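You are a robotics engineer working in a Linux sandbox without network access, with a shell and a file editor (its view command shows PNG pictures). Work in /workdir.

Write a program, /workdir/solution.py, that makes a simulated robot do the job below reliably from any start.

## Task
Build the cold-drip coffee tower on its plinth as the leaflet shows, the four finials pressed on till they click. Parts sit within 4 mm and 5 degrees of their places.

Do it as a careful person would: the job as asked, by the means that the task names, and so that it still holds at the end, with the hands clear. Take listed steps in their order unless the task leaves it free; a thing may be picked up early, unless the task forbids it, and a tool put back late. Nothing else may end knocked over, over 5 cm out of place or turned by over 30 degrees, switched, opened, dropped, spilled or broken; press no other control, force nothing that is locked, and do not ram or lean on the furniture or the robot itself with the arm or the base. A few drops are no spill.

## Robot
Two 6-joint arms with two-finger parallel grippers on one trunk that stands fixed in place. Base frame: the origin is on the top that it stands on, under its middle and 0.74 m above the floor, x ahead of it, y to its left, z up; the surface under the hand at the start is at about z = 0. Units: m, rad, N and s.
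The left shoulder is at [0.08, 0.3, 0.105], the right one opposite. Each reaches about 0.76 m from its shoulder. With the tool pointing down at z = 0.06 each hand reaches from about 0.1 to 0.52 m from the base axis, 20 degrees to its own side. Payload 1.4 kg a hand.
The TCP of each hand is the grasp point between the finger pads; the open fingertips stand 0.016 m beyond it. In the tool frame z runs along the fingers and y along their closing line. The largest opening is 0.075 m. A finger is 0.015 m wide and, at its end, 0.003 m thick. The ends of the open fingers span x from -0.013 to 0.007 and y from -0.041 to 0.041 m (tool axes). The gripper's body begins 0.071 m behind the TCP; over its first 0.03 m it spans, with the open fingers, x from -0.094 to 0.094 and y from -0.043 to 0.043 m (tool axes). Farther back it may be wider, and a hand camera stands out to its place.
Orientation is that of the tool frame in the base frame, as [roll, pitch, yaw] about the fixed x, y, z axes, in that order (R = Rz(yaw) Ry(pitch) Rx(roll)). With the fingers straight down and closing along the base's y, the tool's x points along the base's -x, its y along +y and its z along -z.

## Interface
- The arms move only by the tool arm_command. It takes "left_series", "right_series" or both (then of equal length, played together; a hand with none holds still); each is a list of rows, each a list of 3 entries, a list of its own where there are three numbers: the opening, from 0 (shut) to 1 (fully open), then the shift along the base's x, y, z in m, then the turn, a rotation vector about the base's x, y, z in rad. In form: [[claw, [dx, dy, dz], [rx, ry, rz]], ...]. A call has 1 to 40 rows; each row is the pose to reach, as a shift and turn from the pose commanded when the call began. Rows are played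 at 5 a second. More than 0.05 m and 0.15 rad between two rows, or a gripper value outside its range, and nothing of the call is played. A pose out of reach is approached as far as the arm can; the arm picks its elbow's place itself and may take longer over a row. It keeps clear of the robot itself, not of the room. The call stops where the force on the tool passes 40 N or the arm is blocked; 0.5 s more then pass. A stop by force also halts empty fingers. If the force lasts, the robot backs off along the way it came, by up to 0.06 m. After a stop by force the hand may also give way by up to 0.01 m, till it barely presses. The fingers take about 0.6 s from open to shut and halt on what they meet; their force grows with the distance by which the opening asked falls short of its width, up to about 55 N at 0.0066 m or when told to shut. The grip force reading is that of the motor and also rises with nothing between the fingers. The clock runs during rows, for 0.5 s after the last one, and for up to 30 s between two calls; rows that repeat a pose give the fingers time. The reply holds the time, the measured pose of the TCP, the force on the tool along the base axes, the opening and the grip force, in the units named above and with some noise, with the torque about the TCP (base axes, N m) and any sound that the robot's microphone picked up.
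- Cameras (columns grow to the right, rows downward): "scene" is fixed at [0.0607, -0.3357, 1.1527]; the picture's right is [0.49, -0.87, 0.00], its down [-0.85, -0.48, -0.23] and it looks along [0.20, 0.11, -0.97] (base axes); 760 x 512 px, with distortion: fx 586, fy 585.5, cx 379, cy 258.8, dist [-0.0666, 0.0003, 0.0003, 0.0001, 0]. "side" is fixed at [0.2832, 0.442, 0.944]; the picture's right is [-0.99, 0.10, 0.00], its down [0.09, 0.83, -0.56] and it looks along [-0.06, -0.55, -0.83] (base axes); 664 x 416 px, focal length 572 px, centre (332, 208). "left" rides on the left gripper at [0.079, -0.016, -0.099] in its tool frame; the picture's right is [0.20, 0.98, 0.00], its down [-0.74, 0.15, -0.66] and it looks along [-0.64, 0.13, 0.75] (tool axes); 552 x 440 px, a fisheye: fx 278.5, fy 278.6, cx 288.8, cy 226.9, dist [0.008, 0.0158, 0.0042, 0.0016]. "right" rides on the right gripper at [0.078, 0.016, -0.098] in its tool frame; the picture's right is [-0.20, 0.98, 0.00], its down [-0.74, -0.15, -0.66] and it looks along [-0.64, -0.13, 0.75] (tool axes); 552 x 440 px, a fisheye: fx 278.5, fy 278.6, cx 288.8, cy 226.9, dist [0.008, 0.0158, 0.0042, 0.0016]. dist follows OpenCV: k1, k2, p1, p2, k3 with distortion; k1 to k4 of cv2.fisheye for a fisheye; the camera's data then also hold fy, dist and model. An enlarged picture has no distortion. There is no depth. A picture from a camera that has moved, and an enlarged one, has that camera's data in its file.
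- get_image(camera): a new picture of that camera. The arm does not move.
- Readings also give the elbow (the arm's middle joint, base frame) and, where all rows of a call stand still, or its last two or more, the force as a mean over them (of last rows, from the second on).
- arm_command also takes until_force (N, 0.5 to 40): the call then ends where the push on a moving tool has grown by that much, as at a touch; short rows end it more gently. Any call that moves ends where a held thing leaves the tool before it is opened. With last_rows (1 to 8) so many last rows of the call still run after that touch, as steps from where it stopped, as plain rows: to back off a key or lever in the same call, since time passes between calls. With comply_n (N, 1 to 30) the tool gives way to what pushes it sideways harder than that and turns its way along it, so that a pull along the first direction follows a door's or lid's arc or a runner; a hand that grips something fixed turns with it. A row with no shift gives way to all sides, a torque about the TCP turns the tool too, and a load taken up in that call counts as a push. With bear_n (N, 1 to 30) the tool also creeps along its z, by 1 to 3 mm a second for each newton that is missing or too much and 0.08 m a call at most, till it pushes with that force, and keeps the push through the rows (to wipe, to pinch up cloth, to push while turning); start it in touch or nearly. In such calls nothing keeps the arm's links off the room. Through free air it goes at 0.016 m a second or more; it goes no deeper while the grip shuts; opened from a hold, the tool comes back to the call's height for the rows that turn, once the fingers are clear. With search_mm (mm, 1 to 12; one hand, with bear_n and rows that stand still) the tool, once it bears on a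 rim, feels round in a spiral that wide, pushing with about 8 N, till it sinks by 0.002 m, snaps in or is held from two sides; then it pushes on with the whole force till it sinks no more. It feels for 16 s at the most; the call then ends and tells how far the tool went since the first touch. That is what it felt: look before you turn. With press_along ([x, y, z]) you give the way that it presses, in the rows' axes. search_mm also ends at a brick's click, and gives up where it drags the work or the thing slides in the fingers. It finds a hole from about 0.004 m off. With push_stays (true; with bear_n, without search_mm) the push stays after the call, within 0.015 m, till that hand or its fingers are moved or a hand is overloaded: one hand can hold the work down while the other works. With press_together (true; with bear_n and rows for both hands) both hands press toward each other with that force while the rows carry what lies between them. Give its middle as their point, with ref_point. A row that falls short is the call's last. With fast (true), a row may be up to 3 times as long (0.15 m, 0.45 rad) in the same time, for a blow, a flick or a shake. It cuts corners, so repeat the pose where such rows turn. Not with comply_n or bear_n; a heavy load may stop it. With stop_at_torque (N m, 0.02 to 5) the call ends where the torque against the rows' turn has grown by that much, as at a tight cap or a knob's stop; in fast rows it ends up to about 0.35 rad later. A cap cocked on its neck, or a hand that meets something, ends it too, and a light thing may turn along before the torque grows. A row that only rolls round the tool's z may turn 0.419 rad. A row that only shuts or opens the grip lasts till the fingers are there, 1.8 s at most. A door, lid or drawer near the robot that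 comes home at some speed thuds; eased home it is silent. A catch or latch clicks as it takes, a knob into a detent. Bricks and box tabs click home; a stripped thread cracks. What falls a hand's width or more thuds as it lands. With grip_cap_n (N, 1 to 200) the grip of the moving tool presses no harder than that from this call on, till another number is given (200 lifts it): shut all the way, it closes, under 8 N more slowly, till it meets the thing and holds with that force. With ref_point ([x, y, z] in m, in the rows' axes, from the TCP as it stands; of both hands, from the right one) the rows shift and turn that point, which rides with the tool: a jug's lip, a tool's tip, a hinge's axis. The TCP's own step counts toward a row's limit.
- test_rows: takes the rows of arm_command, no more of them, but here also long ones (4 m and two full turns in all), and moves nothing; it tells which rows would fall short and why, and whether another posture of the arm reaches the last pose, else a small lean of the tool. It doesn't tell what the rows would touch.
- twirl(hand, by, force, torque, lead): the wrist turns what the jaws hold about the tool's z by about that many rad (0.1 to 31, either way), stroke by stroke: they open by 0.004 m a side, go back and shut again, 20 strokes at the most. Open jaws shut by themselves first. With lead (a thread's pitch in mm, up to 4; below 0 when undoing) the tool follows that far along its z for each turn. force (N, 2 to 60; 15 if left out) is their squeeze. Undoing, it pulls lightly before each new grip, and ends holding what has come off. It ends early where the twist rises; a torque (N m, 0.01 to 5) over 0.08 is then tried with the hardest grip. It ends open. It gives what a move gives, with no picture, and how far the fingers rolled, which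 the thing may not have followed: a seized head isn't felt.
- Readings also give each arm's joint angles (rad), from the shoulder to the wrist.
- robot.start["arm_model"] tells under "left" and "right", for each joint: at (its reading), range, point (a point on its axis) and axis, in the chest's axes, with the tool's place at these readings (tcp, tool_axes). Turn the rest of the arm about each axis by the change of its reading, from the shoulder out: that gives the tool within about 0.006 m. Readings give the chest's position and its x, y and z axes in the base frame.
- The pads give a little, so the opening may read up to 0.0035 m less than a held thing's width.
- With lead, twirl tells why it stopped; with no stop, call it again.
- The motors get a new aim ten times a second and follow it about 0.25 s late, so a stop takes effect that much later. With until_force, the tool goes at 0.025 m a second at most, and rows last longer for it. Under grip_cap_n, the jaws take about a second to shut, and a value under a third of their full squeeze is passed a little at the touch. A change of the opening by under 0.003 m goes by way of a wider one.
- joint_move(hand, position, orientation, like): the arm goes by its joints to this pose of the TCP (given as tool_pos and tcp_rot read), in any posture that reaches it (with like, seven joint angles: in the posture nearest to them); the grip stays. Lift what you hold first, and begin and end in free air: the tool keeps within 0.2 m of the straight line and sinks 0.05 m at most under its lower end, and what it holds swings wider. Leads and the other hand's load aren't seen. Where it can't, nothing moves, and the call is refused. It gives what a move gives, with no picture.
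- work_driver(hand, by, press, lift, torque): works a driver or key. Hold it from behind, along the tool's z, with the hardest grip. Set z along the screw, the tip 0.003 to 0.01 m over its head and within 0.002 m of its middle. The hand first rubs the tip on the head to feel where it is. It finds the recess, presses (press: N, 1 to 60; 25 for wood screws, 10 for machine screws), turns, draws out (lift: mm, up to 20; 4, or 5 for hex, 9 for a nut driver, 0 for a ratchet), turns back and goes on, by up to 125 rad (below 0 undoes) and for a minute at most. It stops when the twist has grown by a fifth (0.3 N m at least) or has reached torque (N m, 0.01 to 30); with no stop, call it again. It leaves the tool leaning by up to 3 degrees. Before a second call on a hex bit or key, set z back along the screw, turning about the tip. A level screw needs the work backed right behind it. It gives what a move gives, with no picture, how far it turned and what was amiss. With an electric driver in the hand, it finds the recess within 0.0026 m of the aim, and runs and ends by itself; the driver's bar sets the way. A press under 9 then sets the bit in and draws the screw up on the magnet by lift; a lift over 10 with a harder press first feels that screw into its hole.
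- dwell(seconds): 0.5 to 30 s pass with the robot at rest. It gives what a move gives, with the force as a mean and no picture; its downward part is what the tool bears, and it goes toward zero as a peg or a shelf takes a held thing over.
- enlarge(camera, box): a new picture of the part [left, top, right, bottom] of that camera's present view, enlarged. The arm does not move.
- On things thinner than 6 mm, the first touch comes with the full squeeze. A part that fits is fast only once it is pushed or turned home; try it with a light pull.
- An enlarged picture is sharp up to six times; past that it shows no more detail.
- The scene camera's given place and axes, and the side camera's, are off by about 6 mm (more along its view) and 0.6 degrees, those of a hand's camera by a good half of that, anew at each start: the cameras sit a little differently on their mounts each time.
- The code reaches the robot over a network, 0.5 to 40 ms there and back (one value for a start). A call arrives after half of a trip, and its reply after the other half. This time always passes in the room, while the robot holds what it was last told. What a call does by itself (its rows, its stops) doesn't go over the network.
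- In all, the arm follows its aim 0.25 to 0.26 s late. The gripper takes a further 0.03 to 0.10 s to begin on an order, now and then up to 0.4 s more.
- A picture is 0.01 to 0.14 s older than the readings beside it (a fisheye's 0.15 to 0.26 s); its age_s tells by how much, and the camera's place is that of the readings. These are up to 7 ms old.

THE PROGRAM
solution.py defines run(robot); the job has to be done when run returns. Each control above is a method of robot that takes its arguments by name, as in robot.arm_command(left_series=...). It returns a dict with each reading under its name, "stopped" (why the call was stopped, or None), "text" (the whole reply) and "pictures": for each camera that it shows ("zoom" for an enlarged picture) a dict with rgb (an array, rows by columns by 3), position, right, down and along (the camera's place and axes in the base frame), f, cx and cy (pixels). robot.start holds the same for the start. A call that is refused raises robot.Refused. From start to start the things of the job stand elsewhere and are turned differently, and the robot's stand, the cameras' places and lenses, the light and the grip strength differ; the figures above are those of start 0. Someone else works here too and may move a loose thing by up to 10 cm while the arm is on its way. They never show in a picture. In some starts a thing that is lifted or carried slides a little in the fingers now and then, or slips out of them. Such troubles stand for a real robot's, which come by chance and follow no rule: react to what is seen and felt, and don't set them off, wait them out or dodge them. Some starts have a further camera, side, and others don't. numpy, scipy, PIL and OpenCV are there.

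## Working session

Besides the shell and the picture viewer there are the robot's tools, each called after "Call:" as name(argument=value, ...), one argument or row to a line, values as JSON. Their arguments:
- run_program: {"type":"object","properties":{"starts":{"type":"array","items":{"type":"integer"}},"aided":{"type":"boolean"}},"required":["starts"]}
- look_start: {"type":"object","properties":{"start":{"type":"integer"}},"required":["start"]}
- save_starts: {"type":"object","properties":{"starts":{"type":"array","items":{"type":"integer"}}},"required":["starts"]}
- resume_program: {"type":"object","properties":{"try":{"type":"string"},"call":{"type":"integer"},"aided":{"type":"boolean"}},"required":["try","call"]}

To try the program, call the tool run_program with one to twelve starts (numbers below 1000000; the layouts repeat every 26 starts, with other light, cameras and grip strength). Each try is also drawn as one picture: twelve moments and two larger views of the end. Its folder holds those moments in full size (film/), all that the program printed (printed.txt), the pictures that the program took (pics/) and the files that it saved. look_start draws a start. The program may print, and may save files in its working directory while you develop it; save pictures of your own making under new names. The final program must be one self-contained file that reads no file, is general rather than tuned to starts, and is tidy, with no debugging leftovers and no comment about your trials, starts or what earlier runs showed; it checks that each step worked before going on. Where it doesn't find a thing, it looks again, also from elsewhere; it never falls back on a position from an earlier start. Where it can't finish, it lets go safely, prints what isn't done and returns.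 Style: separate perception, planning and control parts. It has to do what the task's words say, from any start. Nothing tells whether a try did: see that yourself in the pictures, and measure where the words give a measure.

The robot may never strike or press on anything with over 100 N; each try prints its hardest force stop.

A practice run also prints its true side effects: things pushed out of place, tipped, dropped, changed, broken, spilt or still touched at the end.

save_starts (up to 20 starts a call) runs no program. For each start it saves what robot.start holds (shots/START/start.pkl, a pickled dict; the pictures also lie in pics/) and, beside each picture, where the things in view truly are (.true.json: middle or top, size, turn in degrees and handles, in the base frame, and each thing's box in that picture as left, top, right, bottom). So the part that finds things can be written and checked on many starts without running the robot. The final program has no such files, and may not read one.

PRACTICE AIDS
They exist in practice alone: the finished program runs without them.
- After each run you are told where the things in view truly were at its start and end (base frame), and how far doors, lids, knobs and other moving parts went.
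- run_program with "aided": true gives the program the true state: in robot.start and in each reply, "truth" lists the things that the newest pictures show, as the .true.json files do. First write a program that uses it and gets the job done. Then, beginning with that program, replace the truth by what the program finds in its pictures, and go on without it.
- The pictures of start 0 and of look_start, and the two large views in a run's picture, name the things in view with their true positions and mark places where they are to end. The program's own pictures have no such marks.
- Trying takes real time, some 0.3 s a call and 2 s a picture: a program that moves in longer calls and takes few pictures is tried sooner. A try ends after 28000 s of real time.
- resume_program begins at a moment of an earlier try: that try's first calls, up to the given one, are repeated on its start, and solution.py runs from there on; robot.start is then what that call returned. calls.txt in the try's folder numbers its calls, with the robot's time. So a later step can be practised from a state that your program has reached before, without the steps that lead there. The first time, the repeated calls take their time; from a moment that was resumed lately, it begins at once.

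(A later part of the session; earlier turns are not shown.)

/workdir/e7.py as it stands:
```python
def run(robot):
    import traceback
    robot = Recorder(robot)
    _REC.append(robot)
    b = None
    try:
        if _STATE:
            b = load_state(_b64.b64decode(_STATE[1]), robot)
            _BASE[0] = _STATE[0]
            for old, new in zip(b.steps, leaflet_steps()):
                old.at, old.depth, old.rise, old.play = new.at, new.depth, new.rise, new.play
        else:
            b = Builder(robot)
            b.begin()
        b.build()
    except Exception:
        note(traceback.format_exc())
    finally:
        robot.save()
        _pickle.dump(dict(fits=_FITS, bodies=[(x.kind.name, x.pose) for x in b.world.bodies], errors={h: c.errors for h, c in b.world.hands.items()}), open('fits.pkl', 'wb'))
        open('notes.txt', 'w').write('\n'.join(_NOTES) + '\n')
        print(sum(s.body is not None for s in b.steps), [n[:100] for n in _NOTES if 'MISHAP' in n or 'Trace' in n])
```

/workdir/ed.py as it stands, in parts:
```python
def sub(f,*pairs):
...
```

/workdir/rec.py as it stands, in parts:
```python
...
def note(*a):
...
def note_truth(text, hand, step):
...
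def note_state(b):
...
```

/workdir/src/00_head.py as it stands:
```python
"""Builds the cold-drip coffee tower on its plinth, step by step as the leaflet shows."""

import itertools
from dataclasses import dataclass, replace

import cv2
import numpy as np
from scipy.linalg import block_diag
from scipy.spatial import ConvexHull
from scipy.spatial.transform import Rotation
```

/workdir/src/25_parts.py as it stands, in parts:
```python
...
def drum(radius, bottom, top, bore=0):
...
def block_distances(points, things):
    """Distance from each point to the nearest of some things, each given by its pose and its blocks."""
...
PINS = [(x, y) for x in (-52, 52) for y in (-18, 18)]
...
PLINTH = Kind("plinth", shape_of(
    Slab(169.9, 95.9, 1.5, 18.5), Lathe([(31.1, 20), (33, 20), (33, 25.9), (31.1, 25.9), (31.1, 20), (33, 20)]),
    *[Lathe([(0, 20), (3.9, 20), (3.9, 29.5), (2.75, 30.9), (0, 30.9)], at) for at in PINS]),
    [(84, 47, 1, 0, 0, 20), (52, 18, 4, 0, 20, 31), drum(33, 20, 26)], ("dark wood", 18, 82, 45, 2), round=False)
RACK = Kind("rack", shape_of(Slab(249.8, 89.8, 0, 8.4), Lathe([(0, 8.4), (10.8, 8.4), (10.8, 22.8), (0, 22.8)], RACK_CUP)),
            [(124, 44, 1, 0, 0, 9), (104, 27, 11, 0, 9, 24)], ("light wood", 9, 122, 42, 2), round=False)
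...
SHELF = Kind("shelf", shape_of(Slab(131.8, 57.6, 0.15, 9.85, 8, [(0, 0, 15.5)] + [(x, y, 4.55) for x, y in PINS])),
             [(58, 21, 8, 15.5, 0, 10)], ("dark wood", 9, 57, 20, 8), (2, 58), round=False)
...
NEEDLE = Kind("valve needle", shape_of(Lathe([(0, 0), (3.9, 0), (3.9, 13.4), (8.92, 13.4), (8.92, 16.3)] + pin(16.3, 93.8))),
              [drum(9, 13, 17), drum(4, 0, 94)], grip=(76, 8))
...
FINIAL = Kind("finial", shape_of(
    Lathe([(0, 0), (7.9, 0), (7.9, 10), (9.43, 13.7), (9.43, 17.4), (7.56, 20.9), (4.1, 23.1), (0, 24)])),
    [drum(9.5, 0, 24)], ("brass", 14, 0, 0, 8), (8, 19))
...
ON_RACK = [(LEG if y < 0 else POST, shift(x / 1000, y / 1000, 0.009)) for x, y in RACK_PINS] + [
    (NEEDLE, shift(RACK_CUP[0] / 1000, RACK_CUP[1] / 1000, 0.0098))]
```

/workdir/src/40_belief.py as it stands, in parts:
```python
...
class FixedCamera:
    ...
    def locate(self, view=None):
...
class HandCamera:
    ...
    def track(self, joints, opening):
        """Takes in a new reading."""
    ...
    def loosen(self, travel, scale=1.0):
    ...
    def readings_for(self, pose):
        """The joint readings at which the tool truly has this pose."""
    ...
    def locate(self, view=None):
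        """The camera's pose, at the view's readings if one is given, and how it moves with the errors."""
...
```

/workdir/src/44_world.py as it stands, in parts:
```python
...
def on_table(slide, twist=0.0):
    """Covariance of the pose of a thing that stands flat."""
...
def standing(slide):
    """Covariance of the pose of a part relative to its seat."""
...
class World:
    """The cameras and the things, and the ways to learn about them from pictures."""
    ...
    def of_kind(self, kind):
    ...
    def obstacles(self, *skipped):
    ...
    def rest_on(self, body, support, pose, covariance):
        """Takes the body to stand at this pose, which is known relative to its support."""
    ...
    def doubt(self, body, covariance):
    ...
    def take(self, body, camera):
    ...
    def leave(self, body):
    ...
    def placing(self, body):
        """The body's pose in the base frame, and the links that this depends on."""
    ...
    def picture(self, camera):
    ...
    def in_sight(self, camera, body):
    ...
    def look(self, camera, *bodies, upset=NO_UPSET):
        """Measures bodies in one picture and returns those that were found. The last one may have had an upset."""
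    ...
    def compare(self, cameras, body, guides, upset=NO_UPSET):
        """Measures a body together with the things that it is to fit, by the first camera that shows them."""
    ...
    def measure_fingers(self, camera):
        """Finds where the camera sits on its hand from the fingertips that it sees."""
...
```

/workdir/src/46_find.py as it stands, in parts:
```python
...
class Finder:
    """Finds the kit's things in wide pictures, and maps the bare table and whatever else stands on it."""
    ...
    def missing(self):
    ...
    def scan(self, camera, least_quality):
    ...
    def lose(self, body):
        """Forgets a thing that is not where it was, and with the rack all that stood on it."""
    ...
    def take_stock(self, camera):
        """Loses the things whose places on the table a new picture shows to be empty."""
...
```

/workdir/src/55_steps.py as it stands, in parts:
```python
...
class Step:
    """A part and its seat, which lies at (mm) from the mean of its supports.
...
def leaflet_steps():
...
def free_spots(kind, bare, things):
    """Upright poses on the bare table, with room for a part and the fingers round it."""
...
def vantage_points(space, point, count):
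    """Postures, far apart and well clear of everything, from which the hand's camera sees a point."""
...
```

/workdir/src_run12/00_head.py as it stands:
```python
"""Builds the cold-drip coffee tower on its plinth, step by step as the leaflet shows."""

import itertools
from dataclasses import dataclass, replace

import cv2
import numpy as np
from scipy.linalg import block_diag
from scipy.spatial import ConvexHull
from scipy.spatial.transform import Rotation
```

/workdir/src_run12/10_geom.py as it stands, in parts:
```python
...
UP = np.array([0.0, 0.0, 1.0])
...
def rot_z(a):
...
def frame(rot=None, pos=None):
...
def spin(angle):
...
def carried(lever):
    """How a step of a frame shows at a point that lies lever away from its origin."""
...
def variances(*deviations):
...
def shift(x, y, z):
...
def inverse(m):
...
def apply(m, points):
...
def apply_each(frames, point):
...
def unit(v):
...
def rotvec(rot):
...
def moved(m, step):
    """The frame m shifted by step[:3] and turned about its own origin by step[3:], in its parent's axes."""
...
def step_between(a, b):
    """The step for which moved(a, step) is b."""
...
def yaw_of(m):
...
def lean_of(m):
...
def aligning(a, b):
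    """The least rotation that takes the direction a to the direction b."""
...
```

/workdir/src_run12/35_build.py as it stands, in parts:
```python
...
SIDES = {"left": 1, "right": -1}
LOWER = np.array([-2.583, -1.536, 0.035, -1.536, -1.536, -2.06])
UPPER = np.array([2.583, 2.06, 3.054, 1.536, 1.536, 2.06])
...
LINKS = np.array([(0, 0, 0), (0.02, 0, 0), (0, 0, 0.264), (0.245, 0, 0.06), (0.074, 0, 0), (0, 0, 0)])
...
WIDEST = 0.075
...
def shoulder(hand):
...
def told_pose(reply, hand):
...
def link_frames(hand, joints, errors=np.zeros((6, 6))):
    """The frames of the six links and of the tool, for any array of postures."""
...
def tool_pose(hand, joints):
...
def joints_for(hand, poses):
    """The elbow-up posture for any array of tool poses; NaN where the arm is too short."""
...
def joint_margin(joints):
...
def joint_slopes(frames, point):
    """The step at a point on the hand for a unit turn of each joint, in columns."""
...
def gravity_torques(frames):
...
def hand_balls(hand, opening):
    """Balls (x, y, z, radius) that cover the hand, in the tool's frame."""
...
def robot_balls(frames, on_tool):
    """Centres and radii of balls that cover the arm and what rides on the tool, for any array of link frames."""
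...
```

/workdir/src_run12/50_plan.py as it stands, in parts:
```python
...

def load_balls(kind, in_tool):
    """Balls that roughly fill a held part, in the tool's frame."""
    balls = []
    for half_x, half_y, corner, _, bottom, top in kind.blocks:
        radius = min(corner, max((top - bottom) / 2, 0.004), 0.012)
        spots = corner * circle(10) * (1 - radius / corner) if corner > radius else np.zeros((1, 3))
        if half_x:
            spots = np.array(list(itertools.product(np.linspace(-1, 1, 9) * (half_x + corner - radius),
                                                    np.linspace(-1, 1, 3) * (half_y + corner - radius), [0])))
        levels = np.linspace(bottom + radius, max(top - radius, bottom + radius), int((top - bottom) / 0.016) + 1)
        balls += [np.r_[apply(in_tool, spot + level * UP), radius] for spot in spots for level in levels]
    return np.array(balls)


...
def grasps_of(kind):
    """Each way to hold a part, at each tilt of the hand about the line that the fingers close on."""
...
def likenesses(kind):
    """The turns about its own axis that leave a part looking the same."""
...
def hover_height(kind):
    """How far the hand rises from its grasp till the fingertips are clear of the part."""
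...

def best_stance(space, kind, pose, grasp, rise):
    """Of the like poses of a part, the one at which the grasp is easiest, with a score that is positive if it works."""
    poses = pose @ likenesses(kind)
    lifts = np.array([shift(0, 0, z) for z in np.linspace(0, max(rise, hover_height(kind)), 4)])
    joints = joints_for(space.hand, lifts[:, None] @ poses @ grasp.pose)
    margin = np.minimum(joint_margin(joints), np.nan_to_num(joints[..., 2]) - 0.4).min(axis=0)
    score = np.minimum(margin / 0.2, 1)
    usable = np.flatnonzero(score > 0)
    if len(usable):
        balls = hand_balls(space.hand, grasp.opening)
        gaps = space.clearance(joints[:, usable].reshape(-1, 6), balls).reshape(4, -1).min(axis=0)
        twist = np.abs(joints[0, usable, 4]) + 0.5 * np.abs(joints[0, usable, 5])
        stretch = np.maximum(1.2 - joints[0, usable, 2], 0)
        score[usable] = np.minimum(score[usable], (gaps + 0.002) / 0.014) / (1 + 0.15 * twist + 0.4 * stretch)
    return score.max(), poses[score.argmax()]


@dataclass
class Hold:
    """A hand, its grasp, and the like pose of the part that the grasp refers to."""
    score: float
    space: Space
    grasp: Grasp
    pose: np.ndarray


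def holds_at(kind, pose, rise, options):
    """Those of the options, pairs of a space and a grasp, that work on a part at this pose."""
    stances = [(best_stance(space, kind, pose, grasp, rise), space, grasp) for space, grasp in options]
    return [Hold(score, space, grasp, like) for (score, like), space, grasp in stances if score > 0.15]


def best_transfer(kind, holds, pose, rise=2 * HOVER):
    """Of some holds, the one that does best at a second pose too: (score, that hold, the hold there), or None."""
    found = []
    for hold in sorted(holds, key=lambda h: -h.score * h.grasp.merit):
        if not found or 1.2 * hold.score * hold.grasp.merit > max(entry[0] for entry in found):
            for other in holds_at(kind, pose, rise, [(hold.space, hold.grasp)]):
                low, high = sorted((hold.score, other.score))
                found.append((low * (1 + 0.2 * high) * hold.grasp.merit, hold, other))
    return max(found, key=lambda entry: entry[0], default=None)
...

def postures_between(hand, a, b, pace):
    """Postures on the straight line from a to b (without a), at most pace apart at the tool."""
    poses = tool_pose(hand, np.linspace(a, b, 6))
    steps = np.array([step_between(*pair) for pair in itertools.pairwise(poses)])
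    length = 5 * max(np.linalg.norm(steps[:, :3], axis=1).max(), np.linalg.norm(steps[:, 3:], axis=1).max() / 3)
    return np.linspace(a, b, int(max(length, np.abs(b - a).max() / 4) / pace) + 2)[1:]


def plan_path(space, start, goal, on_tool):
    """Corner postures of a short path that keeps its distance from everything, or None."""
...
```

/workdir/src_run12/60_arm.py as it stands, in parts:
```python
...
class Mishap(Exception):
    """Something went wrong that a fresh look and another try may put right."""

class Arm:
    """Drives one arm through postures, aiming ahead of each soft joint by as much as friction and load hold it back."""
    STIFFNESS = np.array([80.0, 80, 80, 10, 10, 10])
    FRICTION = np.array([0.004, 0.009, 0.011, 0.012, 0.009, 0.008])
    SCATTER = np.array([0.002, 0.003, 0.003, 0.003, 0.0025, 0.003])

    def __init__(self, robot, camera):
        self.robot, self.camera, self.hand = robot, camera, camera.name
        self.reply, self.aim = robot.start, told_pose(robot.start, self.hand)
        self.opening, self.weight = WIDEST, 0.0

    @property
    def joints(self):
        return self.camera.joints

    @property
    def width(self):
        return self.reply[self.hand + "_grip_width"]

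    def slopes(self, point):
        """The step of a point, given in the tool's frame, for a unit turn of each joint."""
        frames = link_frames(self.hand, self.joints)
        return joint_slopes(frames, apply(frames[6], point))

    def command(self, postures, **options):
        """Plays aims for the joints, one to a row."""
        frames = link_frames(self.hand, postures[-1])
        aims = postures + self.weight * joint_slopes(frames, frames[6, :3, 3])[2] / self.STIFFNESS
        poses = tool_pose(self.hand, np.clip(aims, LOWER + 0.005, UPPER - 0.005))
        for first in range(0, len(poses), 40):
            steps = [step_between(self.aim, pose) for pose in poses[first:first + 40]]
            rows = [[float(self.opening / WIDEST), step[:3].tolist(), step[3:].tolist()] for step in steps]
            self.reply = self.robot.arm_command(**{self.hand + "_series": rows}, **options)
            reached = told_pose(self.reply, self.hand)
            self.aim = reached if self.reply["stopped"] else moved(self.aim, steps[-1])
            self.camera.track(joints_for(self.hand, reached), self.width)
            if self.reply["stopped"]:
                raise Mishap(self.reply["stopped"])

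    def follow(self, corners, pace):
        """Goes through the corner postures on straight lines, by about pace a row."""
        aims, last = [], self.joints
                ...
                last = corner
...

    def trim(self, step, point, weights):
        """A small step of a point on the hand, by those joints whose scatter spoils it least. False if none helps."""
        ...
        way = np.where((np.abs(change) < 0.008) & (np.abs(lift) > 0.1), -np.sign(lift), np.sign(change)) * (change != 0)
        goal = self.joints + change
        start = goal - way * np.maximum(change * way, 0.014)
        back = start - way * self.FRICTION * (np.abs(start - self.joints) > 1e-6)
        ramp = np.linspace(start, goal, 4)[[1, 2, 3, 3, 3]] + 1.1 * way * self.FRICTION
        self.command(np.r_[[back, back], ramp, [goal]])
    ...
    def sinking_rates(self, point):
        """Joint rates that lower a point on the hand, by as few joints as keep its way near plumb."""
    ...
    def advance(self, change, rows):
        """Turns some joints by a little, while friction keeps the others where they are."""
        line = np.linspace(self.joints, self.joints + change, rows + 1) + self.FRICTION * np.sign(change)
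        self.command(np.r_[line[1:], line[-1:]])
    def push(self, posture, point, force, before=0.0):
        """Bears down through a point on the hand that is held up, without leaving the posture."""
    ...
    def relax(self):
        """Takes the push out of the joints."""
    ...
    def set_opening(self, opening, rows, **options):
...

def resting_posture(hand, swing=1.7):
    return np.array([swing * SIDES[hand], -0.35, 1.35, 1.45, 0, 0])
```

```bash
cd /workdir; python3 - <<'E'
import ed
s=open('src/50_plan.py').read()
a=s.index('STAND = ');b=s.index('def load_balls')
s=s[:a]+'''TRUNK = [(np.eye(4), np.array([drum(75, 0, 80), drum(35, 0, 900)]) / 1000)]
BASES = {hand: (shift(*shoulder(hand)[:2], 0), np.array([drum(38, 0, 50), drum(48, 50, 150)]) / 1000) for hand in SIDES}
STAND = TRUNK + list(BASES.values()) + [
    (pose, np.array([(35, 100, 2, 0, -9, -8)]) / 1000) for pose, _ in BASES.values()]
PARKED_ARM = np.array([drum(38, 0, 50), drum(55, 50, 300), (190, 0, 55, 0, 300, 620)]) / 1000
TILTS = np.radians([-20, -10, 0, 8, 16, 24, 30, 36, 42, 48, 56, 65, 75, 90])
HOVER = 0.012


def folded(swing):
    """A posture, high above the kit, in which an arm swings freely and its camera looks ahead."""
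    return np.array([swing, -0.6, 1.34, 1.18, 0, 0])


class Space:
    """What one arm must keep clear of: the table, itself, barred postures and things (pairs of a pose and blocks)."""

    def __init__(self, hand, things, barred=()):
        self.hand, self.things, self.barred = hand, list(things) + TRUNK, np.reshape(barred, (-1, 6))

    def gaps(self, joints, on_tool):
        """For each posture, the gaps to the things and to the arm itself, less an allowance that grows up the arm."""
        frames = link_frames(self.hand, joints)
        centres, radii = robot_balls(frames, on_tool)
        far = np.linalg.norm(centres - apply_each(frames[:, 6], (0, 0, 0.014))[:, None], axis=2)
        radii = radii + np.minimum(0.05 * far, 0.008)
        above_table = np.where(far < 0.045, centres[..., 2] + 0.01, centres[..., 2])
        outer = np.minimum(block_distances(centres, self.things), above_table) - radii
        centres, radii = centres[:, :len(on_tool)], radii[:, :len(on_tool)]
        upper_arm = (centres - frames[:, 1, None, :3, 3]) @ frames[:, 1, :3, :3]
        upper_arm[..., 2] -= np.clip(upper_arm[..., 2], 0, LINKS[2, 2])
        own = np.minimum(np.linalg.norm(upper_arm, axis=2) - 0.045, block_distances(centres, [BASES[self.hand]]))
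        return outer.min(axis=1), (own - radii).min(axis=1)

    def clearance(self, joints, on_tool):
        outer, own = self.gaps(joints, on_tool)
        return np.minimum(outer, own - 0.005)

    def bars(self, joints):
        return np.any(np.abs(joints[:, None] - self.barred).max(axis=2) < 0.15, axis=1)


'''+s[b:]
a=s.index('def best_stance');b=s.index('def postures_between')
s=s[:a]+'''def best_stance(space, kind, pose, grasp, rise):
    """Of the like poses of a part, the one at which the grasp is easiest, with a score that is positive if it works."""
    poses = pose @ likenesses(kind)
    lifts = np.array([shift(0, 0, z) for z in np.linspace(0, max(rise, hover_height(kind)), 4)])
    joints = joints_for(space.hand, lifts[:, None] @ poses @ grasp.pose)
    margin = np.minimum(joint_margin(joints), np.nan_to_num(joints[..., 2]) - 0.4).min(axis=0)
    score = np.minimum(margin / 0.2, 1) * ~space.bars(joints[0])
    usable = np.flatnonzero(score > 0)
    if len(usable):
        gaps = space.gaps(joints[:, usable].reshape(-1, 6), hand_balls(space.hand, grasp.opening))
        outer, own = (gap.reshape(4, -1).min(axis=0) for gap in gaps)
        twist = np.abs(joints[0, usable, 4]) + 0.5 * np.abs(joints[0, usable, 5])
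        stretch = np.maximum(1.2 - joints[0, usable, 2], 0)
        score[usable] = np.min([score[usable], (outer + 0.002) / 0.014, (own + 0.002) / 0.04], axis=0)
        score[usable] /= 1 + 0.15 * twist + 0.4 * stretch
    return score.max(), poses[score.argmax()]


@dataclass
class Hold:
    """A hand, its grasp, the like pose of the part that the grasp refers to, and how far the hand rises from there."""
    score: float
    space: Space
    grasp: Grasp
    pose: np.ndarray
    rise: float


def holds_at(kind, pose, rise, options):
    """Those of the options, pairs of a space and a grasp, that work on a part at this pose."""
    stances = [(best_stance(space, kind, pose, grasp, rise), space, grasp) for space, grasp in options]
    return [Hold(score, space, grasp, like, rise) for (score, like), space, grasp in stances if score > 0.15]


@dataclass
class Transfer:
    """One grasp where it takes a part and where it leaves it: at its seat, or else on the table to be taken anew."""
    score: float
    source: Hold
    target: Hold
    direct: bool = True


def best_transfer(kind, holds, pose, rise=2 * HOVER):
    """The transfer by that one of some holds which does best at a second pose too, or None."""
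    best = None
    for hold in sorted(holds, key=lambda h: -h.score * h.grasp.merit):
        if not best or 1.2 * hold.score * hold.grasp.merit > best.score:
            for other in holds_at(kind, pose, rise, [(hold.space, hold.grasp)]):
                low, high = sorted((hold.score, other.score))
                best = better(best, Transfer(low * (1 + 0.2 * high) * hold.grasp.merit, hold, other))
    return best


def better(a, b):
    return b if b and (not a or b.score > a.score) else a


def plan_transfer(spaces, kind, source, target, rise, spots):
    """The best way to take a part to a target, directly or by way of one of some spots, or None."""
    options = list(itertools.product(spaces, grasps_of(kind)))
    firsts = holds_at(kind, source, 2 * HOVER, options)
    best = best_transfer(kind, firsts, target, rise)
    lasts = holds_at(kind, target, rise, options) if firsts and spots else []
    for spot in spots:
        onward = best_transfer(kind, lasts, spot)
        if onward and (not best or 0.4 * onward.score > best.score) and (there := best_transfer(kind, firsts, spot)):
            best = better(best, replace(there, score=0.4 * min(there.score, onward.score), direct=False))
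    return best


'''+s[b:]
open('src/50_plan.py','w').write(s)

s=open('src/60_arm.py').read()
a=s.index('class Arm:');b=s.index('    def trim(')
s=s[:a]+'''class Arm:
    """Drives one arm through postures, aiming ahead of each soft joint by as much as friction and load hold it back."""
    STIFFNESS = np.array([80.0, 80, 80, 10, 10, 10])
    FRICTION = np.array([0.004, 0.005, 0.004, 0.009, 0.009, 0.008])
    FRICTION_BY_LOAD = np.array([0, 0.0012, 0.0013, 0.004, 0, 0])
    SCATTER = np.array([0.002, 0.003, 0.003, 0.003, 0.0025, 0.003])

    def __init__(self, robot, camera):
        self.robot, self.camera, self.hand = robot, camera, camera.name
        self.reply, self.aim, self.aim_known = robot.start, told_pose(robot.start, self.hand), False
        self.opening, self.weight, self.clicked = WIDEST, 0.0, False

    @property
    def joints(self):
        return self.camera.joints

    @property
    def width(self):
        return self.reply[self.hand + "_grip_width"]

    def friction(self, posture):
        return self.FRICTION + self.FRICTION_BY_LOAD * np.abs(gravity_torques(link_frames(self.hand, posture)))

    def slopes(self, point):
        """The step of a point, given in the tool's frame, for a unit turn of each joint."""
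        frames = link_frames(self.hand, self.joints)
        return joint_slopes(frames, apply(frames[6], point))

    def _series(self, poses, opening):
        steps = [step_between(self.aim, pose) for pose in poses]
        return {self.hand + "_series": [[float(opening / WIDEST), s[:3].tolist(), s[3:].tolist()] for s in steps]}

    def _take_in(self, reply, aim):
        """Keeps a reply's readings, and raises a mishap if the call did not get to its aim."""
        reached = told_pose(reply, self.hand)
        fell_short = any("out of reach" in key for key in reply)
        self.reply, self.aim = reply, reached if reply["stopped"] or fell_short else aim
        self.clicked |= any(sound in str(reply.get("heard")) for sound in ("snap", "click"))
        self.camera.track(joints_for(self.hand, reached), self.width)
        if reply.get("heard"): note('  heard', reply['heard'])
        if reply["stopped"] or fell_short:
            self.aim_known = False
            raise Mishap(reply["stopped"] or "the arm fell short of its aim")

    def command(self, postures, **options):
        """Plays aims for the joints, one to a row."""
        frames = link_frames(self.hand, postures[-1])
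        aims = postures + self.weight * joint_slopes(frames, frames[6, :3, 3])[2] / self.STIFFNESS
        poses = tool_pose(self.hand, np.clip(aims, LOWER + 0.005, UPPER - 0.005))
        for first in range(0, len(poses), 40):
            rows = poses[first:first + 40]
            try:
                reply = self.robot.arm_command(**self._series(rows, self.opening), **options)
            except self.robot.Refused as refusal:
                raise Mishap(str(refusal)) from refusal
            self._take_in(reply, rows[-1])

    def restate_aim(self):
        """In free air, gives the arm its present pose as an absolute aim, for later rows to count from."""
        pose = tool_pose(self.hand, self.joints)
        try:
            reply = self.robot.joint_move(hand=self.hand, position=pose[:3, 3].tolist(),
                                          orientation=Rotation.from_matrix(pose[:3, :3]).as_euler("xyz").tolist(),
                                          like=list(self.reply[self.hand + "_joint angles"]))
        except self.robot.Refused:
            return
        self._take_in(reply, pose)
        self.aim_known = True

    def can_follow(self, corners, opening):
        """Whether the robot's own checks let the arm pass through these postures."""
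        if not np.all(np.isfinite(corners)) or joint_margin(np.array(corners)).min() < 0:
            return False
        lines = [np.linspace(a, b, min(int(np.abs(b - a).max() / 0.15), 9) + 2)[1:]
                 for a, b in itertools.pairwise([self.joints, *corners])]
        try:
            reply = self.robot.test_rows(**self._series(tool_pose(self.hand, np.concatenate(lines)[-40:]), opening))
        except self.robot.Refused:
            return True
        if "fall short" in reply["text"]: note('  test', reply["text"][:200])
        return "fall short" not in reply["text"]

    def follow(self, corners, pace):
        """Goes through the corner postures on straight lines, by about pace a row."""
        aims, last = [], self.joints
        for corner in corners:
            if np.abs(corner - last).max() > 1e-6:
                line = postures_between(self.hand, last, corner, pace)
                ahead = self.friction(corner) * np.clip((corner - last) / 0.004, -1, 1)
                eased = [(2 * last + line[0]) / 3, *line[:-1], (2 * corner + np.r_[[last], line][-2]) / 3, corner]
                aims += [posture + ahead for posture in eased]
                last = corner
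        if aims:
            self.command(np.array(aims + aims[-1:]))

    def glide(self, pose, pace=0.006):
        """Takes the tool on a straight line to a true pose."""
        start = self.camera.tool()
        step = step_between(start, pose)
        count = int(max(np.linalg.norm(step[:3]), np.linalg.norm(step[3:]) / 4) / pace) + 2
        line = np.array([self.camera.readings_for(moved(start, step * (k + 1) / count)) for k in range(count)])
        if not np.all(np.isfinite(line)):
            raise Mishap("a pose is out of reach")
        speeds = np.diff(np.r_[[self.joints], line], axis=0) * count
        aims = line + self.friction(line[-1]) * np.clip(speeds / 0.004, -1, 1)
        self.command(np.r_[aims, aims[-1:]])

'''+s[b:]
s=s[:s.index('def resting_posture')].rstrip()+'\n'
open('src/60_arm.py','w').write(s)
ed.sub('60_arm.py','''        goal = self.joints + change
''','''        goal, friction = self.joints + change, self.friction(self.joints)
''','back = start - way * self.FRICTION *','back = start - way * friction *','1.1 * way * self.FRICTION','1.1 * way * friction',
'rows + 1) + self.FRICTION * np.sign(change)','rows + 1) + self.friction(self.joints) * np.sign(change)')
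E
cat > src/70_hand.py <<'E'
# ---------------------------------------------------------------- control: what one hand can do

class Hand:
    """An arm with its camera: it travels, picks parts up and seats them, or parks and watches its mate do so."""
    GAP, BITE = 0.003, 0.008
    PECKS = np.array([(0, 0), (0, 0), (0, 0), (1.8, 0), (-1.8, 0), (0, 1.5), (0, -1.5), (3.6, 0), (-3.6, 0)]) / 1000
    RUN_UP = np.array([0, 0, 0.015, 0.02, 0, 0])

    def __init__(self, world, finder, name):
        self.world, self.finder, self.name, self.camera = world, finder, name, world.hands[name]
        self.arm, self.mate, self.grasp, self.barred = Arm(world.robot, self.camera), None, None, []
        self.calibrated, self.aloft, self.parking = False, False, folded(1.7 * SIDES[name])

    @property
    def load(self):
        return next((body for body in self.world.bodies if body.holder is self.camera), None)

    @property
    def in_tool(self):
        return self.camera.mount @ self.load.pose

    @property
    def parked(self):
        return np.abs(self.parking - self.arm.joints).max() < 0.05

    @property
    def onlookers(self):
        return [self.mate.camera, *self.world.fixed[::-1]]

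    def space(self, *skipped):
        mate = BASES[self.mate.name][0] @ spin(self.mate.parking[0]), PARKED_ARM
        return Space(self.name, self.world.obstacles(*skipped) + [mate], self.barred)

    def _go(self, posture):
        if np.abs(posture - self.arm.joints).max() > 0.02 or not self.aloft:
            balls = hand_balls(self.name, max(self.camera.opening, self.arm.opening))
            if self.load:
                balls = np.r_[balls, load_balls(self.load.kind, self.in_tool)]
            path = plan_path(self.space(), self.arm.joints, posture, balls)
            if path is None:
                raise Mishap("there is no free path")
            self.aloft = False
            self.arm.follow(path, 0.025 if self.load else 0.035)

    def raise_arm(self, posture):
        """Folds the arm up, and takes it to another posture high above the kit."""
        if not self.aloft:
            self._go(folded(self.arm.joints[0]))
        if not self.arm.aim_known:
            self.arm.restate_aim()
        self.aloft = True
        self._go(posture)
        self.aloft = True

    def travel(self, posture):
        if not np.all(np.isfinite(posture)):
            raise Mishap("a pose is out of reach")
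        if self.aloft and abs(posture[0] - self.arm.joints[0]) > 0.5 or not self.arm.aim_known:
            self.raise_arm(folded(posture[0]))
        self._go(posture)

    def rise(self, height):
        self.arm.glide(shift(0, 0, height) @ self.camera.tool(), 0.004 if self.load else 0.006)

    def park(self, plinth):
        """Gets out of the way, and finds how the camera then stands to the plinth."""
        if not self.parked:
            self.arm.opening = WIDEST
            self.raise_arm(self.parking)
            self.camera.loosen(3.0, scale=4.0)
            for _ in range(2):
                self.world.look(self.camera, plinth)

    def calibrate(self, bodies):
        """Learns the arm's errors from its fingertips and from looks at the first thing that it can get near."""
        self.world.measure_fingers(self.camera)
        for body in bodies:
            postures = vantage_points(self.space(), apply(body.pose, body.kind.height / 2 * UP), 5)
            for posture in postures:
                if self.arm.can_follow([posture], WIDEST):
                    self.travel(posture)
                    self.world.look(self.camera, body)
            if len(postures) > 2:
                break
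        self.world.measure_fingers(self.camera)
        self.calibrated = True

    def admits(self, hold):
        """Whether the robot's own checks let the hand come down to a hold. If not, its posture is barred."""
        tool = hold.pose @ hold.grasp.pose
        above, goal = (self.camera.readings_for(shift(0, 0, z) @ tool) for z in (hold.rise, -0.003))
        corners = [folded(self.arm.joints[0]), folded(goal[0]), above, goal, goal + self.RUN_UP]
        if self.arm.can_follow(corners, hold.grasp.opening):
            return True
        self.barred.append(joints_for(self.name, tool))
        note('  barred', self.name, goal.round(2))
        return False

    def settle(self, pose, point, play, weights, tries):
        """Brings the tool to a pose, till the weighted miss at a point (in the tool's frame) is within play."""
        for attempt in range(tries + 1):
            now = self.camera.tool()
            step = np.r_[apply(pose, point) - apply(now, point), rotvec(pose[:3, :3] @ now[:3, :3].T)]
            note('   settle %.1f' % (1000 * np.linalg.norm(weights @ step)), (step * 1000).round(1))
            good = np.linalg.norm(weights @ step) < play * (1 + 0.08 * attempt)
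            if good or attempt == tries or not self.arm.trim(step, point, weights):
                return

    def sight(self, body, slide):
        """Measures a loose part that may have been nudged or moved."""
        world, twist = self.world, 8 * (not body.kind.round)
        if body.peg is None:
            world.doubt(body, on_table(slide, twist * slide))
        elif slide > 0.001 and not world.look(self.camera, rack := world.of_kind(RACK)[0]):
            if world.in_sight(self.camera, rack) and not world.look(self.camera, rack):
                self.finder.lose(rack)
                raise Mishap("the rack is not where it was")
        for upset in (0.005, 0.012) if body.peg is None else (0.002, 0.004):
            if world.look(self.camera, body, upset=on_table(upset, twist * upset)):
                return
        self.finder.lose(body)
        raise Mishap(f"the {body.kind.name} is not where it was")

    def pick(self, body, hold):
        kind, world, arm, self.grasp = body.kind, self.world, self.arm, hold.grasp
        likeness, hover = inverse(body.pose) @ hold.pose, hover_height(kind)

        def above(height):
            rot = aligning(hold.pose[:3, 2], body.pose[:3, 2]) @ hold.pose[:3, :3]
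            return frame(rot if kind.round else (body.pose @ likeness)[:3, :3],
                         body.pose[:3, 3] + height * UP) @ self.grasp.pose

        arm.opening, arm.clicked = self.grasp.opening, False
        self.travel(self.camera.readings_for(above(hover + 0.006)))
        self.sight(body, 0.003)
        arm.glide(above(hover - 0.005))
        self.sight(body, 0.0005)
        arm.glide(above(0.002))
        world.look(self.camera, body)
        arm.relax()
        self.settle(above(0), (0, 0, 0.01), 0.0015, np.diag([1, 1, 0.5, 0.03, 0.03, 0.005 if kind.round else 0.03]), 4)
        arm.set_opening(0, 6, grip_cap_n=kind.squeeze)
        note('  grip', kind.name, arm.width, arm.reply[self.name + '_finger_force'])
        if not self.grips():
            raise Mishap(f"the fingers missed the {kind.name}")
        world.take(body, self.camera)
        self.check_load([0.0005, 0.002, 0.0003], [0.02, 0.008, 0.03])
        arm.weight = kind.weight
        self.rise(2 * HOVER)
        self.check_load([0.0005, 0.0002, 0.0005], [0.004, 0.02, 0.004])

    def grips(self):
        return self.arm.opening == 0 and -0.005 < self.arm.width - self.grasp.width < 0.003

    def _slip(self, slides, twists):
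        """Covariance of the held part's pose for slides along the tool's axes and twists about the pads."""
        axes = self.camera.mount[:3, :3].T
        lever = carried(self.load.pose[:3, 3] - apply(inverse(self.camera.mount), (0, 0, 0.005)))
        return lever @ block_diag(axes, axes) @ variances(slides, twists) @ block_diag(axes, axes).T @ lever.T

    def check_load(self, slides, twists):
        """Measures the held part, which has settled in the fingers by about this much, or may have slid further."""
        self.world.doubt(self.load, self._slip(slides, twists))
        for slide in (0.003, 0.008) * self.grips():
            upset = self._slip([slide, 0.0007, slide], [0.015, 35 * slide, 0.015])
            if self.world.look(self.camera, self.load, upset=upset):
                return
        raise Mishap(f"the {self.load.kind.name} is not seen in the fingers")

    def carry_above(self, seat, rise):
        """Takes the held part to above a pose. Returns the turn about its own axis with which it will stand there."""
        kind, grasp = self.load.kind, replace(self.grasp, pose=inverse(self.in_tool))
        for _ in range(8):
            score, pose = best_stance(self.space(), kind, seat, grasp, rise)
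            if score > 0 and self.admits(Hold(score, None, grasp, pose, rise)):
                self.travel(self.camera.readings_for(shift(0, 0, rise) @ pose @ grasp.pose))
                self.check_load([0.0002] * 3, [0.002, 0.005, 0.002])
                return inverse(seat) @ pose
        raise Mishap(f"the {kind.name} sits in the fingers so that it cannot be put there")

    def align(self, step, by_own_camera=True):
        """Measures the held part and its seat together. The hand's own camera is weak in depth; a second one helps."""
        guides, ray = [guide.body for guide in step.guides], unit(self.load.pose[:3, 3])
        for group in (guides[:1], guides[1:]) * by_own_camera:
            self.world.look(self.camera, *group)
        depth = block_diag(np.outer(ray, ray) * 0.003 ** 2, np.zeros((3, 3)))
        seen = self.world.compare(self.onlookers, self.load, guides, depth)
        note('  second view', seen)

    def height_over(self, step):
        """How far the highest point of the held part's foot is above its seat."""
        foot = np.c_[PINS, [0] * 4] / 1000 if self.load.kind is SHELF else np.zeros((1, 3))
        return apply(self.camera.tool() @ self.in_tool, foot)[:, 2].max() - step.seat()[2, 3]

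    def enter(self, step, pose):
        """Lowers the held part into the mouth of its fit, which it meets with the tool at this pose."""
        arm, point = self.arm, self.in_tool[:3, 3]
        rates = arm.sinking_rates(point)
        weights = np.diag([1, 1, 0.4, 0.03, 0.03, 0.005 if step.kind.round else 0.055])
        weights[:2, 2] = arm.slopes(point)[:2] @ rates
        arm.relax()
        self.settle(self.camera.tool(self.camera.readings_for(pose) - self.GAP * rates), point, step.play, weights, 8)
        gap = apply(self.camera.tool(), point)[2] - apply(pose, point)[2]
        note_truth('  before', self, step)
        arm.advance(rates * (gap + self.BITE), 8)
        note('  entered %.1f' % (1000 * (self.height_over(step) - step.depth)), (step_between(self.camera.tool() @ self.in_tool, pose @ self.in_tool) * 1000).round(1))
        return self.height_over(step) < max(step.depth - 0.55 * self.BITE, 0.0035)

    def sink(self, step, above):
        """Lowers the held part down its fit, stage by stage while it follows. Returns whether it is seen to be home."""
        height = self.height_over(step)
        for level in np.linspace(height, -0.002, int(max(height, 0) / 0.012) + 2)[1:]:
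            self.arm.glide(above(level), 0.003)
            note('  down', (step_between(self.camera.tool() @ self.in_tool, above(0) @ self.in_tool) * 1000).round(1), self.arm.reply[self.name + '_force'])
            if self.height_over(step) > level + 0.007:
                return False
        if step.kind is FINIAL:
            self.press_home()
        if not self.arm.clicked:
            self.arm.relax()
            self.camera.loosen(0.8)
            self.check_load([0.0003] * 3, [0.004, 0.01, 0.004])
            self.world.look(self.camera, step.guides[0].body)
            self.align(step, by_own_camera=False)
        note('  home? %.1f' % (1000 * self.height_over(step)), self.arm.clicked)
        return self.height_over(step) < (0.0015 if step.kind is FINIAL else 0.0035)

    def press_home(self):
        """Presses the held part down, harder and harder, till it clicks."""
        arm, point, force = self.arm, self.in_tool[:3, 3], 0
        arm.relax()
        posture = arm.joints
        while not arm.clicked and force < 18:
            arm.push(posture, point, force + 6, force)
            force += 6
        if force:
            arm.push(posture, point, 0, force)

    def place(self, step):
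        """Sets the held part on its seat. After a miss it measures again, and then tries spots round the seat."""
        likeness = self.carry_above(step.seat(), step.rise + HOVER)
        ahead = unit((self.world.placing(self.load)[0] - self.camera.locate()[0])[:3, 3] * [1, 1, 0])
        aside = np.zeros(3)

        def above(height):
            return frame(pos=aside + height * UP) @ step.seat() @ likeness @ inverse(self.in_tool)

        if step.rise > step.depth + HOVER:
            self.align(step)
            self.arm.glide(above(step.rise + self.GAP), 0.004)
        else:
            self.world.look(self.camera, step.guides[0].body)
        for attempt, (along, across) in enumerate(self.PECKS):
            aside = along * ahead + across * np.cross(UP, ahead)
            self.arm.glide(above(step.depth + self.GAP + 0.001), 0.004)
            self.check_load([0.0003] * 3, [0.003, 0.01, 0.003])
            self.align(step)
            self.arm.clicked = False
            if self.enter(step, above(step.depth)) and self.sink(step, above) or self.fastened():
                return
            for guide in step.supports:
                self.world.doubt(guide.body, standing(0.0004) * (guide.kind is not PLINTH))
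        self.arm.glide(above(step.rise + HOVER), 0.004)
        raise Mishap(f"the {step.kind.name} does not go in")

    def fastened(self):
        return self.arm.clicked and self.load.kind is FINIAL

    def put_down(self, spot):
        """Sets the held part on the table and lets go of it."""
        body, likeness = self.load, self.carry_above(spot, 2 * HOVER)
        for height, pace in ((0.004, 0.004), (-0.003, 0.002)):
            self.arm.glide(shift(0, 0, height) @ spot @ likeness @ inverse(self.in_tool), pace)
        self.let_go()
        body.pose = frame(aligning(body.pose[:3, 2], UP) @ body.pose[:3, :3], body.pose[:3, 3] * [1, 1, 0])
        self.world.doubt(body, on_table(0.002, 0.03 * (not body.kind.round)))

    def let_go(self):
        body, arm = self.load, self.arm
        arm.weight = 0.0
        arm.relax()
        self.world.leave(body)
        arm.set_opening(min(self.grasp.width + 0.012, self.grasp.opening), 4)
        self.rise(hover_height(body.kind))

    def recover(self):
        """After a mishap, gets clear of whatever the hand is near, and writes off a part that it no longer holds."""
        if self.aloft or self.load and self.fastened():
            return
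        self.arm.set_opening(self.arm.opening, 4)
        if self.load and not self.grips():
            note('  LOST', self.load.kind.name, self.arm.width, self.camera.tool()[:3, 3].round(3))
            self.finder.lose(self.load)
            self.arm.weight = 0.0
        if not self.load and self.arm.opening == 0:
            self.arm.set_opening(self.grasp.opening, 4)
        self.rise(np.clip(0.33 - self.camera.tool()[2, 3], 0.01, 0.05))
E
cat > src/80_job.py <<'E'
# ---------------------------------------------------------------- the job

class Stuck(Exception):
    """The job cannot go on."""


class Builder:
    """Works through the leaflet, and puts right what goes wrong on the way."""
    STANCES = np.array([(1.7, -0.35, 1.35, 1.45), (0, -0.35, 1.35, 1.45), (2.4, 0.3, 0.5, 1.45), (0.9, -0.35, 1.35, 1.45)])
    ATTEMPTS = 8

    def __init__(self, robot):
        self.world = World(robot)
        self.finder = Finder(self.world)
        self.hands = {name: Hand(self.world, self.finder, name) for name in SIDES}
        self.hands["left"].mate, self.hands["right"].mate = self.hands["right"], self.hands["left"]
        self.steps = leaflet_steps()

    @property
    def plinth(self):
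        return self.steps[0].body

    def survey(self, least_stances=1):
        """Looks for whatever is missing, with the arms in one stance after another."""
        for least_quality in (0.72, 0.62):
            for count, stance in enumerate(self.STANCES):
                if count >= least_stances and not self.finder.missing():
                    return
                for hand in self.hands.values():
                    with suppress(Mishap):
                        hand.raise_arm(np.r_[stance * [SIDES[hand.name], 1, 1, 1], 0, 0])
                self.finder.scan(self.world.fixed[0], least_quality)
                note('survey', stance[0], {k.name: n for k, n in self.finder.missing().items()})
            least_stances = 0

    def begin(self):
        """Finds the kit, and where each hand is to park: facing the plinth, unless that is too near."""
        for hand in self.hands.values():
            hand.arm.follow([folded(0)], 0.035)
            hand.aloft = True
        self.survey(2)
        if not self.world.of_kind(PLINTH):
            raise Stuck("the plinth was not found")
        self.steps[0].body = self.world.of_kind(PLINTH)[0]
        for hand in self.hands.values():
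            x, y, _ = self.plinth.pose[:3, 3] - shoulder(hand.name)
            if np.hypot(x, y) > 0.32:
                hand.parking = folded(np.arctan2(y, x))

    def spots_for(self, body):
        return free_spots(body.kind, self.finder.bare, self.world.obstacles(body))

    def choose(self, step):
        """The part to take for a step, and the transfer to make with it."""
        loose = [body for body in self.world.of_kind(step.kind) if not body.seated]
        if not loose:
            raise Stuck(f"no {step.kind.name} was found")
        for indirect in (False, True):
            options = []
            for body in loose:
                spots = self.spots_for(body) if indirect and step.kind is not NEEDLE else []
                spaces = [hand.space(body) for hand in self.hands.values()]
                if transfer := plan_transfer(spaces, step.kind, body.pose, step.seat(), step.rise + HOVER, spots):
                    options.append((transfer.score * (0.85 if self.hands[transfer.source.space.hand].parked else 1),
                                    body, transfer))
            best = max(options, key=lambda option: option[0], default=None)
            if best and (indirect or best[0] > 0.2):
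                return best[1:]
        raise Stuck(f"there is no way to take a {step.kind.name} to its seat")

    def fetch(self, step):
        """Picks up a part for a step. Returns the hand that holds it, or None if it had to be put down on the way."""
        self.finder.take_stock(self.world.fixed[0])
        if self.finder.missing():
            self.survey()
        for _ in range(12):
            body, transfer = self.choose(step)
            hand = self.hands[transfer.source.space.hand]
            hand.mate.park(self.plinth)
            if not hand.calibrated:
                hand.calibrate([self.plinth, *self.world.of_kind(RACK), body])
            if hand.admits(transfer.source) and hand.admits(transfer.target):
                break
        else:
            raise Stuck(f"the arms cannot get to the {step.kind.name}")
        note('STEP', step.kind.name, hand.name, round(transfer.score, 2), round(np.degrees(np.pi - lean_of(transfer.source.grasp.pose))), transfer.source.grasp.width, transfer.direct or transfer.target.pose[:2, 3])
        hand.pick(body, transfer.source)
        if transfer.direct:
            return hand
        hand.put_down(transfer.target.pose)
        return None

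    def holder(self):
        return next((hand for hand in self.hands.values() if hand.load), None)

    def mount(self, step):
        hand = self.holder() or self.fetch(step)
        if hand:
            body = hand.load
            if not hand.fastened():
                hand.place(step)
            fastened = hand.fastened()
            hand.let_go()
            self.verify(hand, step, body, fastened)

    def verify(self, hand, step, body, fastened):
        """Checks that the part that was let go of stands on its seat."""
        world, guides, twist = self.world, [guide.body for guide in step.guides], 0.02 * (not step.kind.round)
        world.doubt(body, variances([0.0012] * 3, [0.02, 0.02, twist]))
        for guide in step.supports:
            world.doubt(guide.body, standing(0.0004) * (guide.kind is not PLINTH))
        world.look(hand.camera, guides[0])
        upset = variances([0.003] * 3, [0.05, 0.05, 2 * twist])
        seen = [bool(world.look(hand.camera, body, upset=upset)), world.compare(hand.onlookers, body, guides)]
        seat = step.seat()
        miss = body.pose[:3, 3] - seat[:3, 3]
        note('  placed', seen, (miss * 1000).round(1), round(np.degrees(lean_of(body.pose)), 1))
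        if not fastened and not any(seen):
            self.finder.lose(body)
            raise Mishap(f"the {step.kind.name} is not seen on its seat")
        if not fastened and (np.hypot(*miss[:2]) > 0.0045 or miss[2] > 0.003 or lean_of(body.pose) > 0.085):
            raise Mishap(f"the {step.kind.name} is not home")
        pose = frame(rot_z(yaw_of(body.pose)), seat[:3, 3])
        world.rest_on(body, step.supports[0].body, pose, standing(step.play) + variances([0] * 5, twist / 2))
        world.look(hand.camera, body)
        body.seated, step.body = True, body

    def set_aside(self, hand):
        """Puts the held part down where it stands safely: the needle in its cup, the others on the table."""
        body = hand.load
        if body.kind is NEEDLE:
            rack = Step(RACK, [], (0, 0, 0), 0, 0, 0, [], self.world.of_kind(RACK)[0])
            hand.place(Step(NEEDLE, [rack], ON_RACK[-1][1][:3, 3] * 1000, 13, 13, 0.7, [rack]))
            hand.let_go()
            body.peg = ON_RACK[-1][1]
            return self.world.rest_on(body, rack.body, rack.body.pose @ body.peg, standing(0.001))
        option = [(hand.space(), replace(hand.grasp, pose=inverse(hand.in_tool)))]
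        holds = [hold for spot in self.spots_for(body) for hold in holds_at(body.kind, spot, 2 * HOVER, option)]
        if not holds:
            raise Mishap(f"there is no room to put the {body.kind.name} down")
        hand.put_down(max(holds, key=lambda hold: hold.score).pose)

    def recover(self, regrasp):
        for hand in self.hands.values():
            with suppress(Mishap):
                hand.recover()
        if regrasp and (hand := self.holder()) and not hand.fastened():
            with suppress(Mishap):
                self.set_aside(hand)

    def build(self):
        for step in self.steps[1:]:
            note_state(self)
            for hand in self.hands.values():
                hand.barred = []
            for attempt in range(self.ATTEMPTS):
                try:
                    if not step.body:
                        self.mount(step)
                except Mishap as mishap:
                    note('MISHAP', mishap)
                    self.recover(regrasp=attempt % 2 == 1)
            if not step.body:
                raise Stuck(f"the {step.kind.name} could not be seated")

    def finish(self):
        """Leaves the hands empty and clear."""
        if self.holder():
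            self.recover(regrasp=True)
        for hand in self.hands.values():
            with suppress(Mishap):
                if hand.load:
                    hand.let_go()
                hand.raise_arm(folded(1.7 * SIDES[hand.name]))
E
python3 - <<'E'
import ed
ed.sub('00_head.py','import itertools\n','import itertools\nfrom contextlib import suppress\n')
ed.sub('/workdir/e7.py','''    except Exception:
        note(traceback.format_exc())
''','''    except Exception:
        note(traceback.format_exc())
    try:
        b.finish()
        if not b.steps[-1].body:
            for c in b.world.fixed:
                b.world.picture(c)
    except Exception:
        note(traceback.format_exc())
''',"n[:100] for n in _NOTES if 'MISHAP' in n or 'Trace' in n]","n[:70] for n in _NOTES if 'MISHAP' in n or 'Trace' in n or 'LOST' in n][:6]")
E
./build.sh rec.py e7.py; cat dev.py | head -70
```

```text
2218 solution.py
import glob,pickle,sys,time,os,json
os.environ.setdefault('OMP_NUM_THREADS','1')
_src=''.join(open(f).read()+'\n\n' for f in sorted(glob.glob('/workdir/src/*.py')))
_src+=open('/workdir/rec.py').read()
open('/workdir/v/_all.py','w').write(_src)
exec(compile(_src,'/workdir/v/_all.py','exec'))
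from mont import mont
import xlib as xl
np.set_printoptions(precision=4,suppress=True,linewidth=200)
def load(n,s='*'): return pickle.load(open(sorted(glob.glob(f'/workdir/runs/{n:03d}_start{s}/log.pkl'))[0],'rb'))
def pics(L,pre=''):
    return [(l['tag'],list(l['r']['pictures'].values())[0],l) for l in L['log'] if l['tag'] and l['tag'].startswith(pre) and l['r'].get('pictures')]
def draw(view,shape,pose,occ=(),im=None,col=(255,0,0),s=2,crop=False):
    if im is None: im=cv2.resize(view.rgb,None,fx=s,fy=s,interpolation=cv2.INTER_CUBIC)
    l=outline_of(view,shape,pose,occ)
    for u in (l.pixels+0.5)*s-0.5: cv2.circle(im,tuple(np.rint(u*8).astype(int).tolist()),8,col,-1,cv2.LINE_AA,3)
    if crop and len(l.pixels):
        a=np.maximum(l.pixels.min(0)*s-25,0).astype(int);b=(l.pixels.max(0)*s+25).astype(int);im=im[a[1]:b[1],a[0]:b[0]]
    return im
def cov_world(C,sig):
    R=np.kron(np.eye(2),C[:3,:3].T);return R@np.diag(np.square(sig))@R.T
def truth(s):
    T={}
    for f in glob.glob(f'/workdir/shots/{s}/pics/*.true.json'):
        for t in json.load(open(f))['things']: T[(t['name'],tuple(t['centre']))]=t
    return list(T.values())
def start(s): return pickle.load(open(f'/workdir/shots/{s}/start.pkl','rb'))
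def rack_of(T):
    n=[t for t in T if t['name']=='valve needle'][0];R=rot_z(np.radians(n['yaw']));return frame(R,np.r_[n['centre'][:2],0]-R@[.105,0,0])
SURV=[(8,0),(8,3),(8,9),(9,1),(9,2),(9,5),(9,7),(9,10),(9,12)]
KN={'wooden leg':LEG,'brass post':POST,'tower shelf':SHELF,'carafe':CARAFE,'narrow coffee cylinder':CYLINDER,'wide water flask':FLASK,'drip filter':FILTER,'valve needle':NEEDLE,'flask lid':LID}
def tpose(t): return frame(rot_z(np.radians(t['yaw'])),[*t['centre'][:2],t['foot_top_z'][0]])
class FakeSurvey:
    def __init__(s,r,n): s.L=load(r,n);s.start=s.L['start'];s.n=0
    def get_image(s,camera): return {'pictures':{camera:pics(s.L,'scene 1.7' if camera=='scene' else 'side')[0][1]}}
    def enlarge(s,camera,box):
        s.n+=1;c=np.array(box).reshape(2,2).mean(0);T=pics(s.L,'tile')
        t,p,l=min(T,key=lambda x:np.abs((np.array(x[2]['args']['box']).reshape(2,2).mean(0)-c)/[111,75]).max())
        tb=np.array(l['args']['box']).reshape(2,2);k=760/222;b=(np.array(box).reshape(2,2)-tb[0])*k
        if np.abs((tb.mean(0)-c)/[111,75]).max()>.8: return {'pictures':{'zoom':pics(s.L,'scene 1.7')[0][1]}}
        b=np.clip(b,0,[760,511]).astype(int);return {'pictures':{'zoom':{**p,'rgb':p['rgb'][b[0,1]:b[1,1],b[0,0]:b[1,0]],'cx':p['cx']-b[0,0],'cy':p['cy']-b[0,1]}}}
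```

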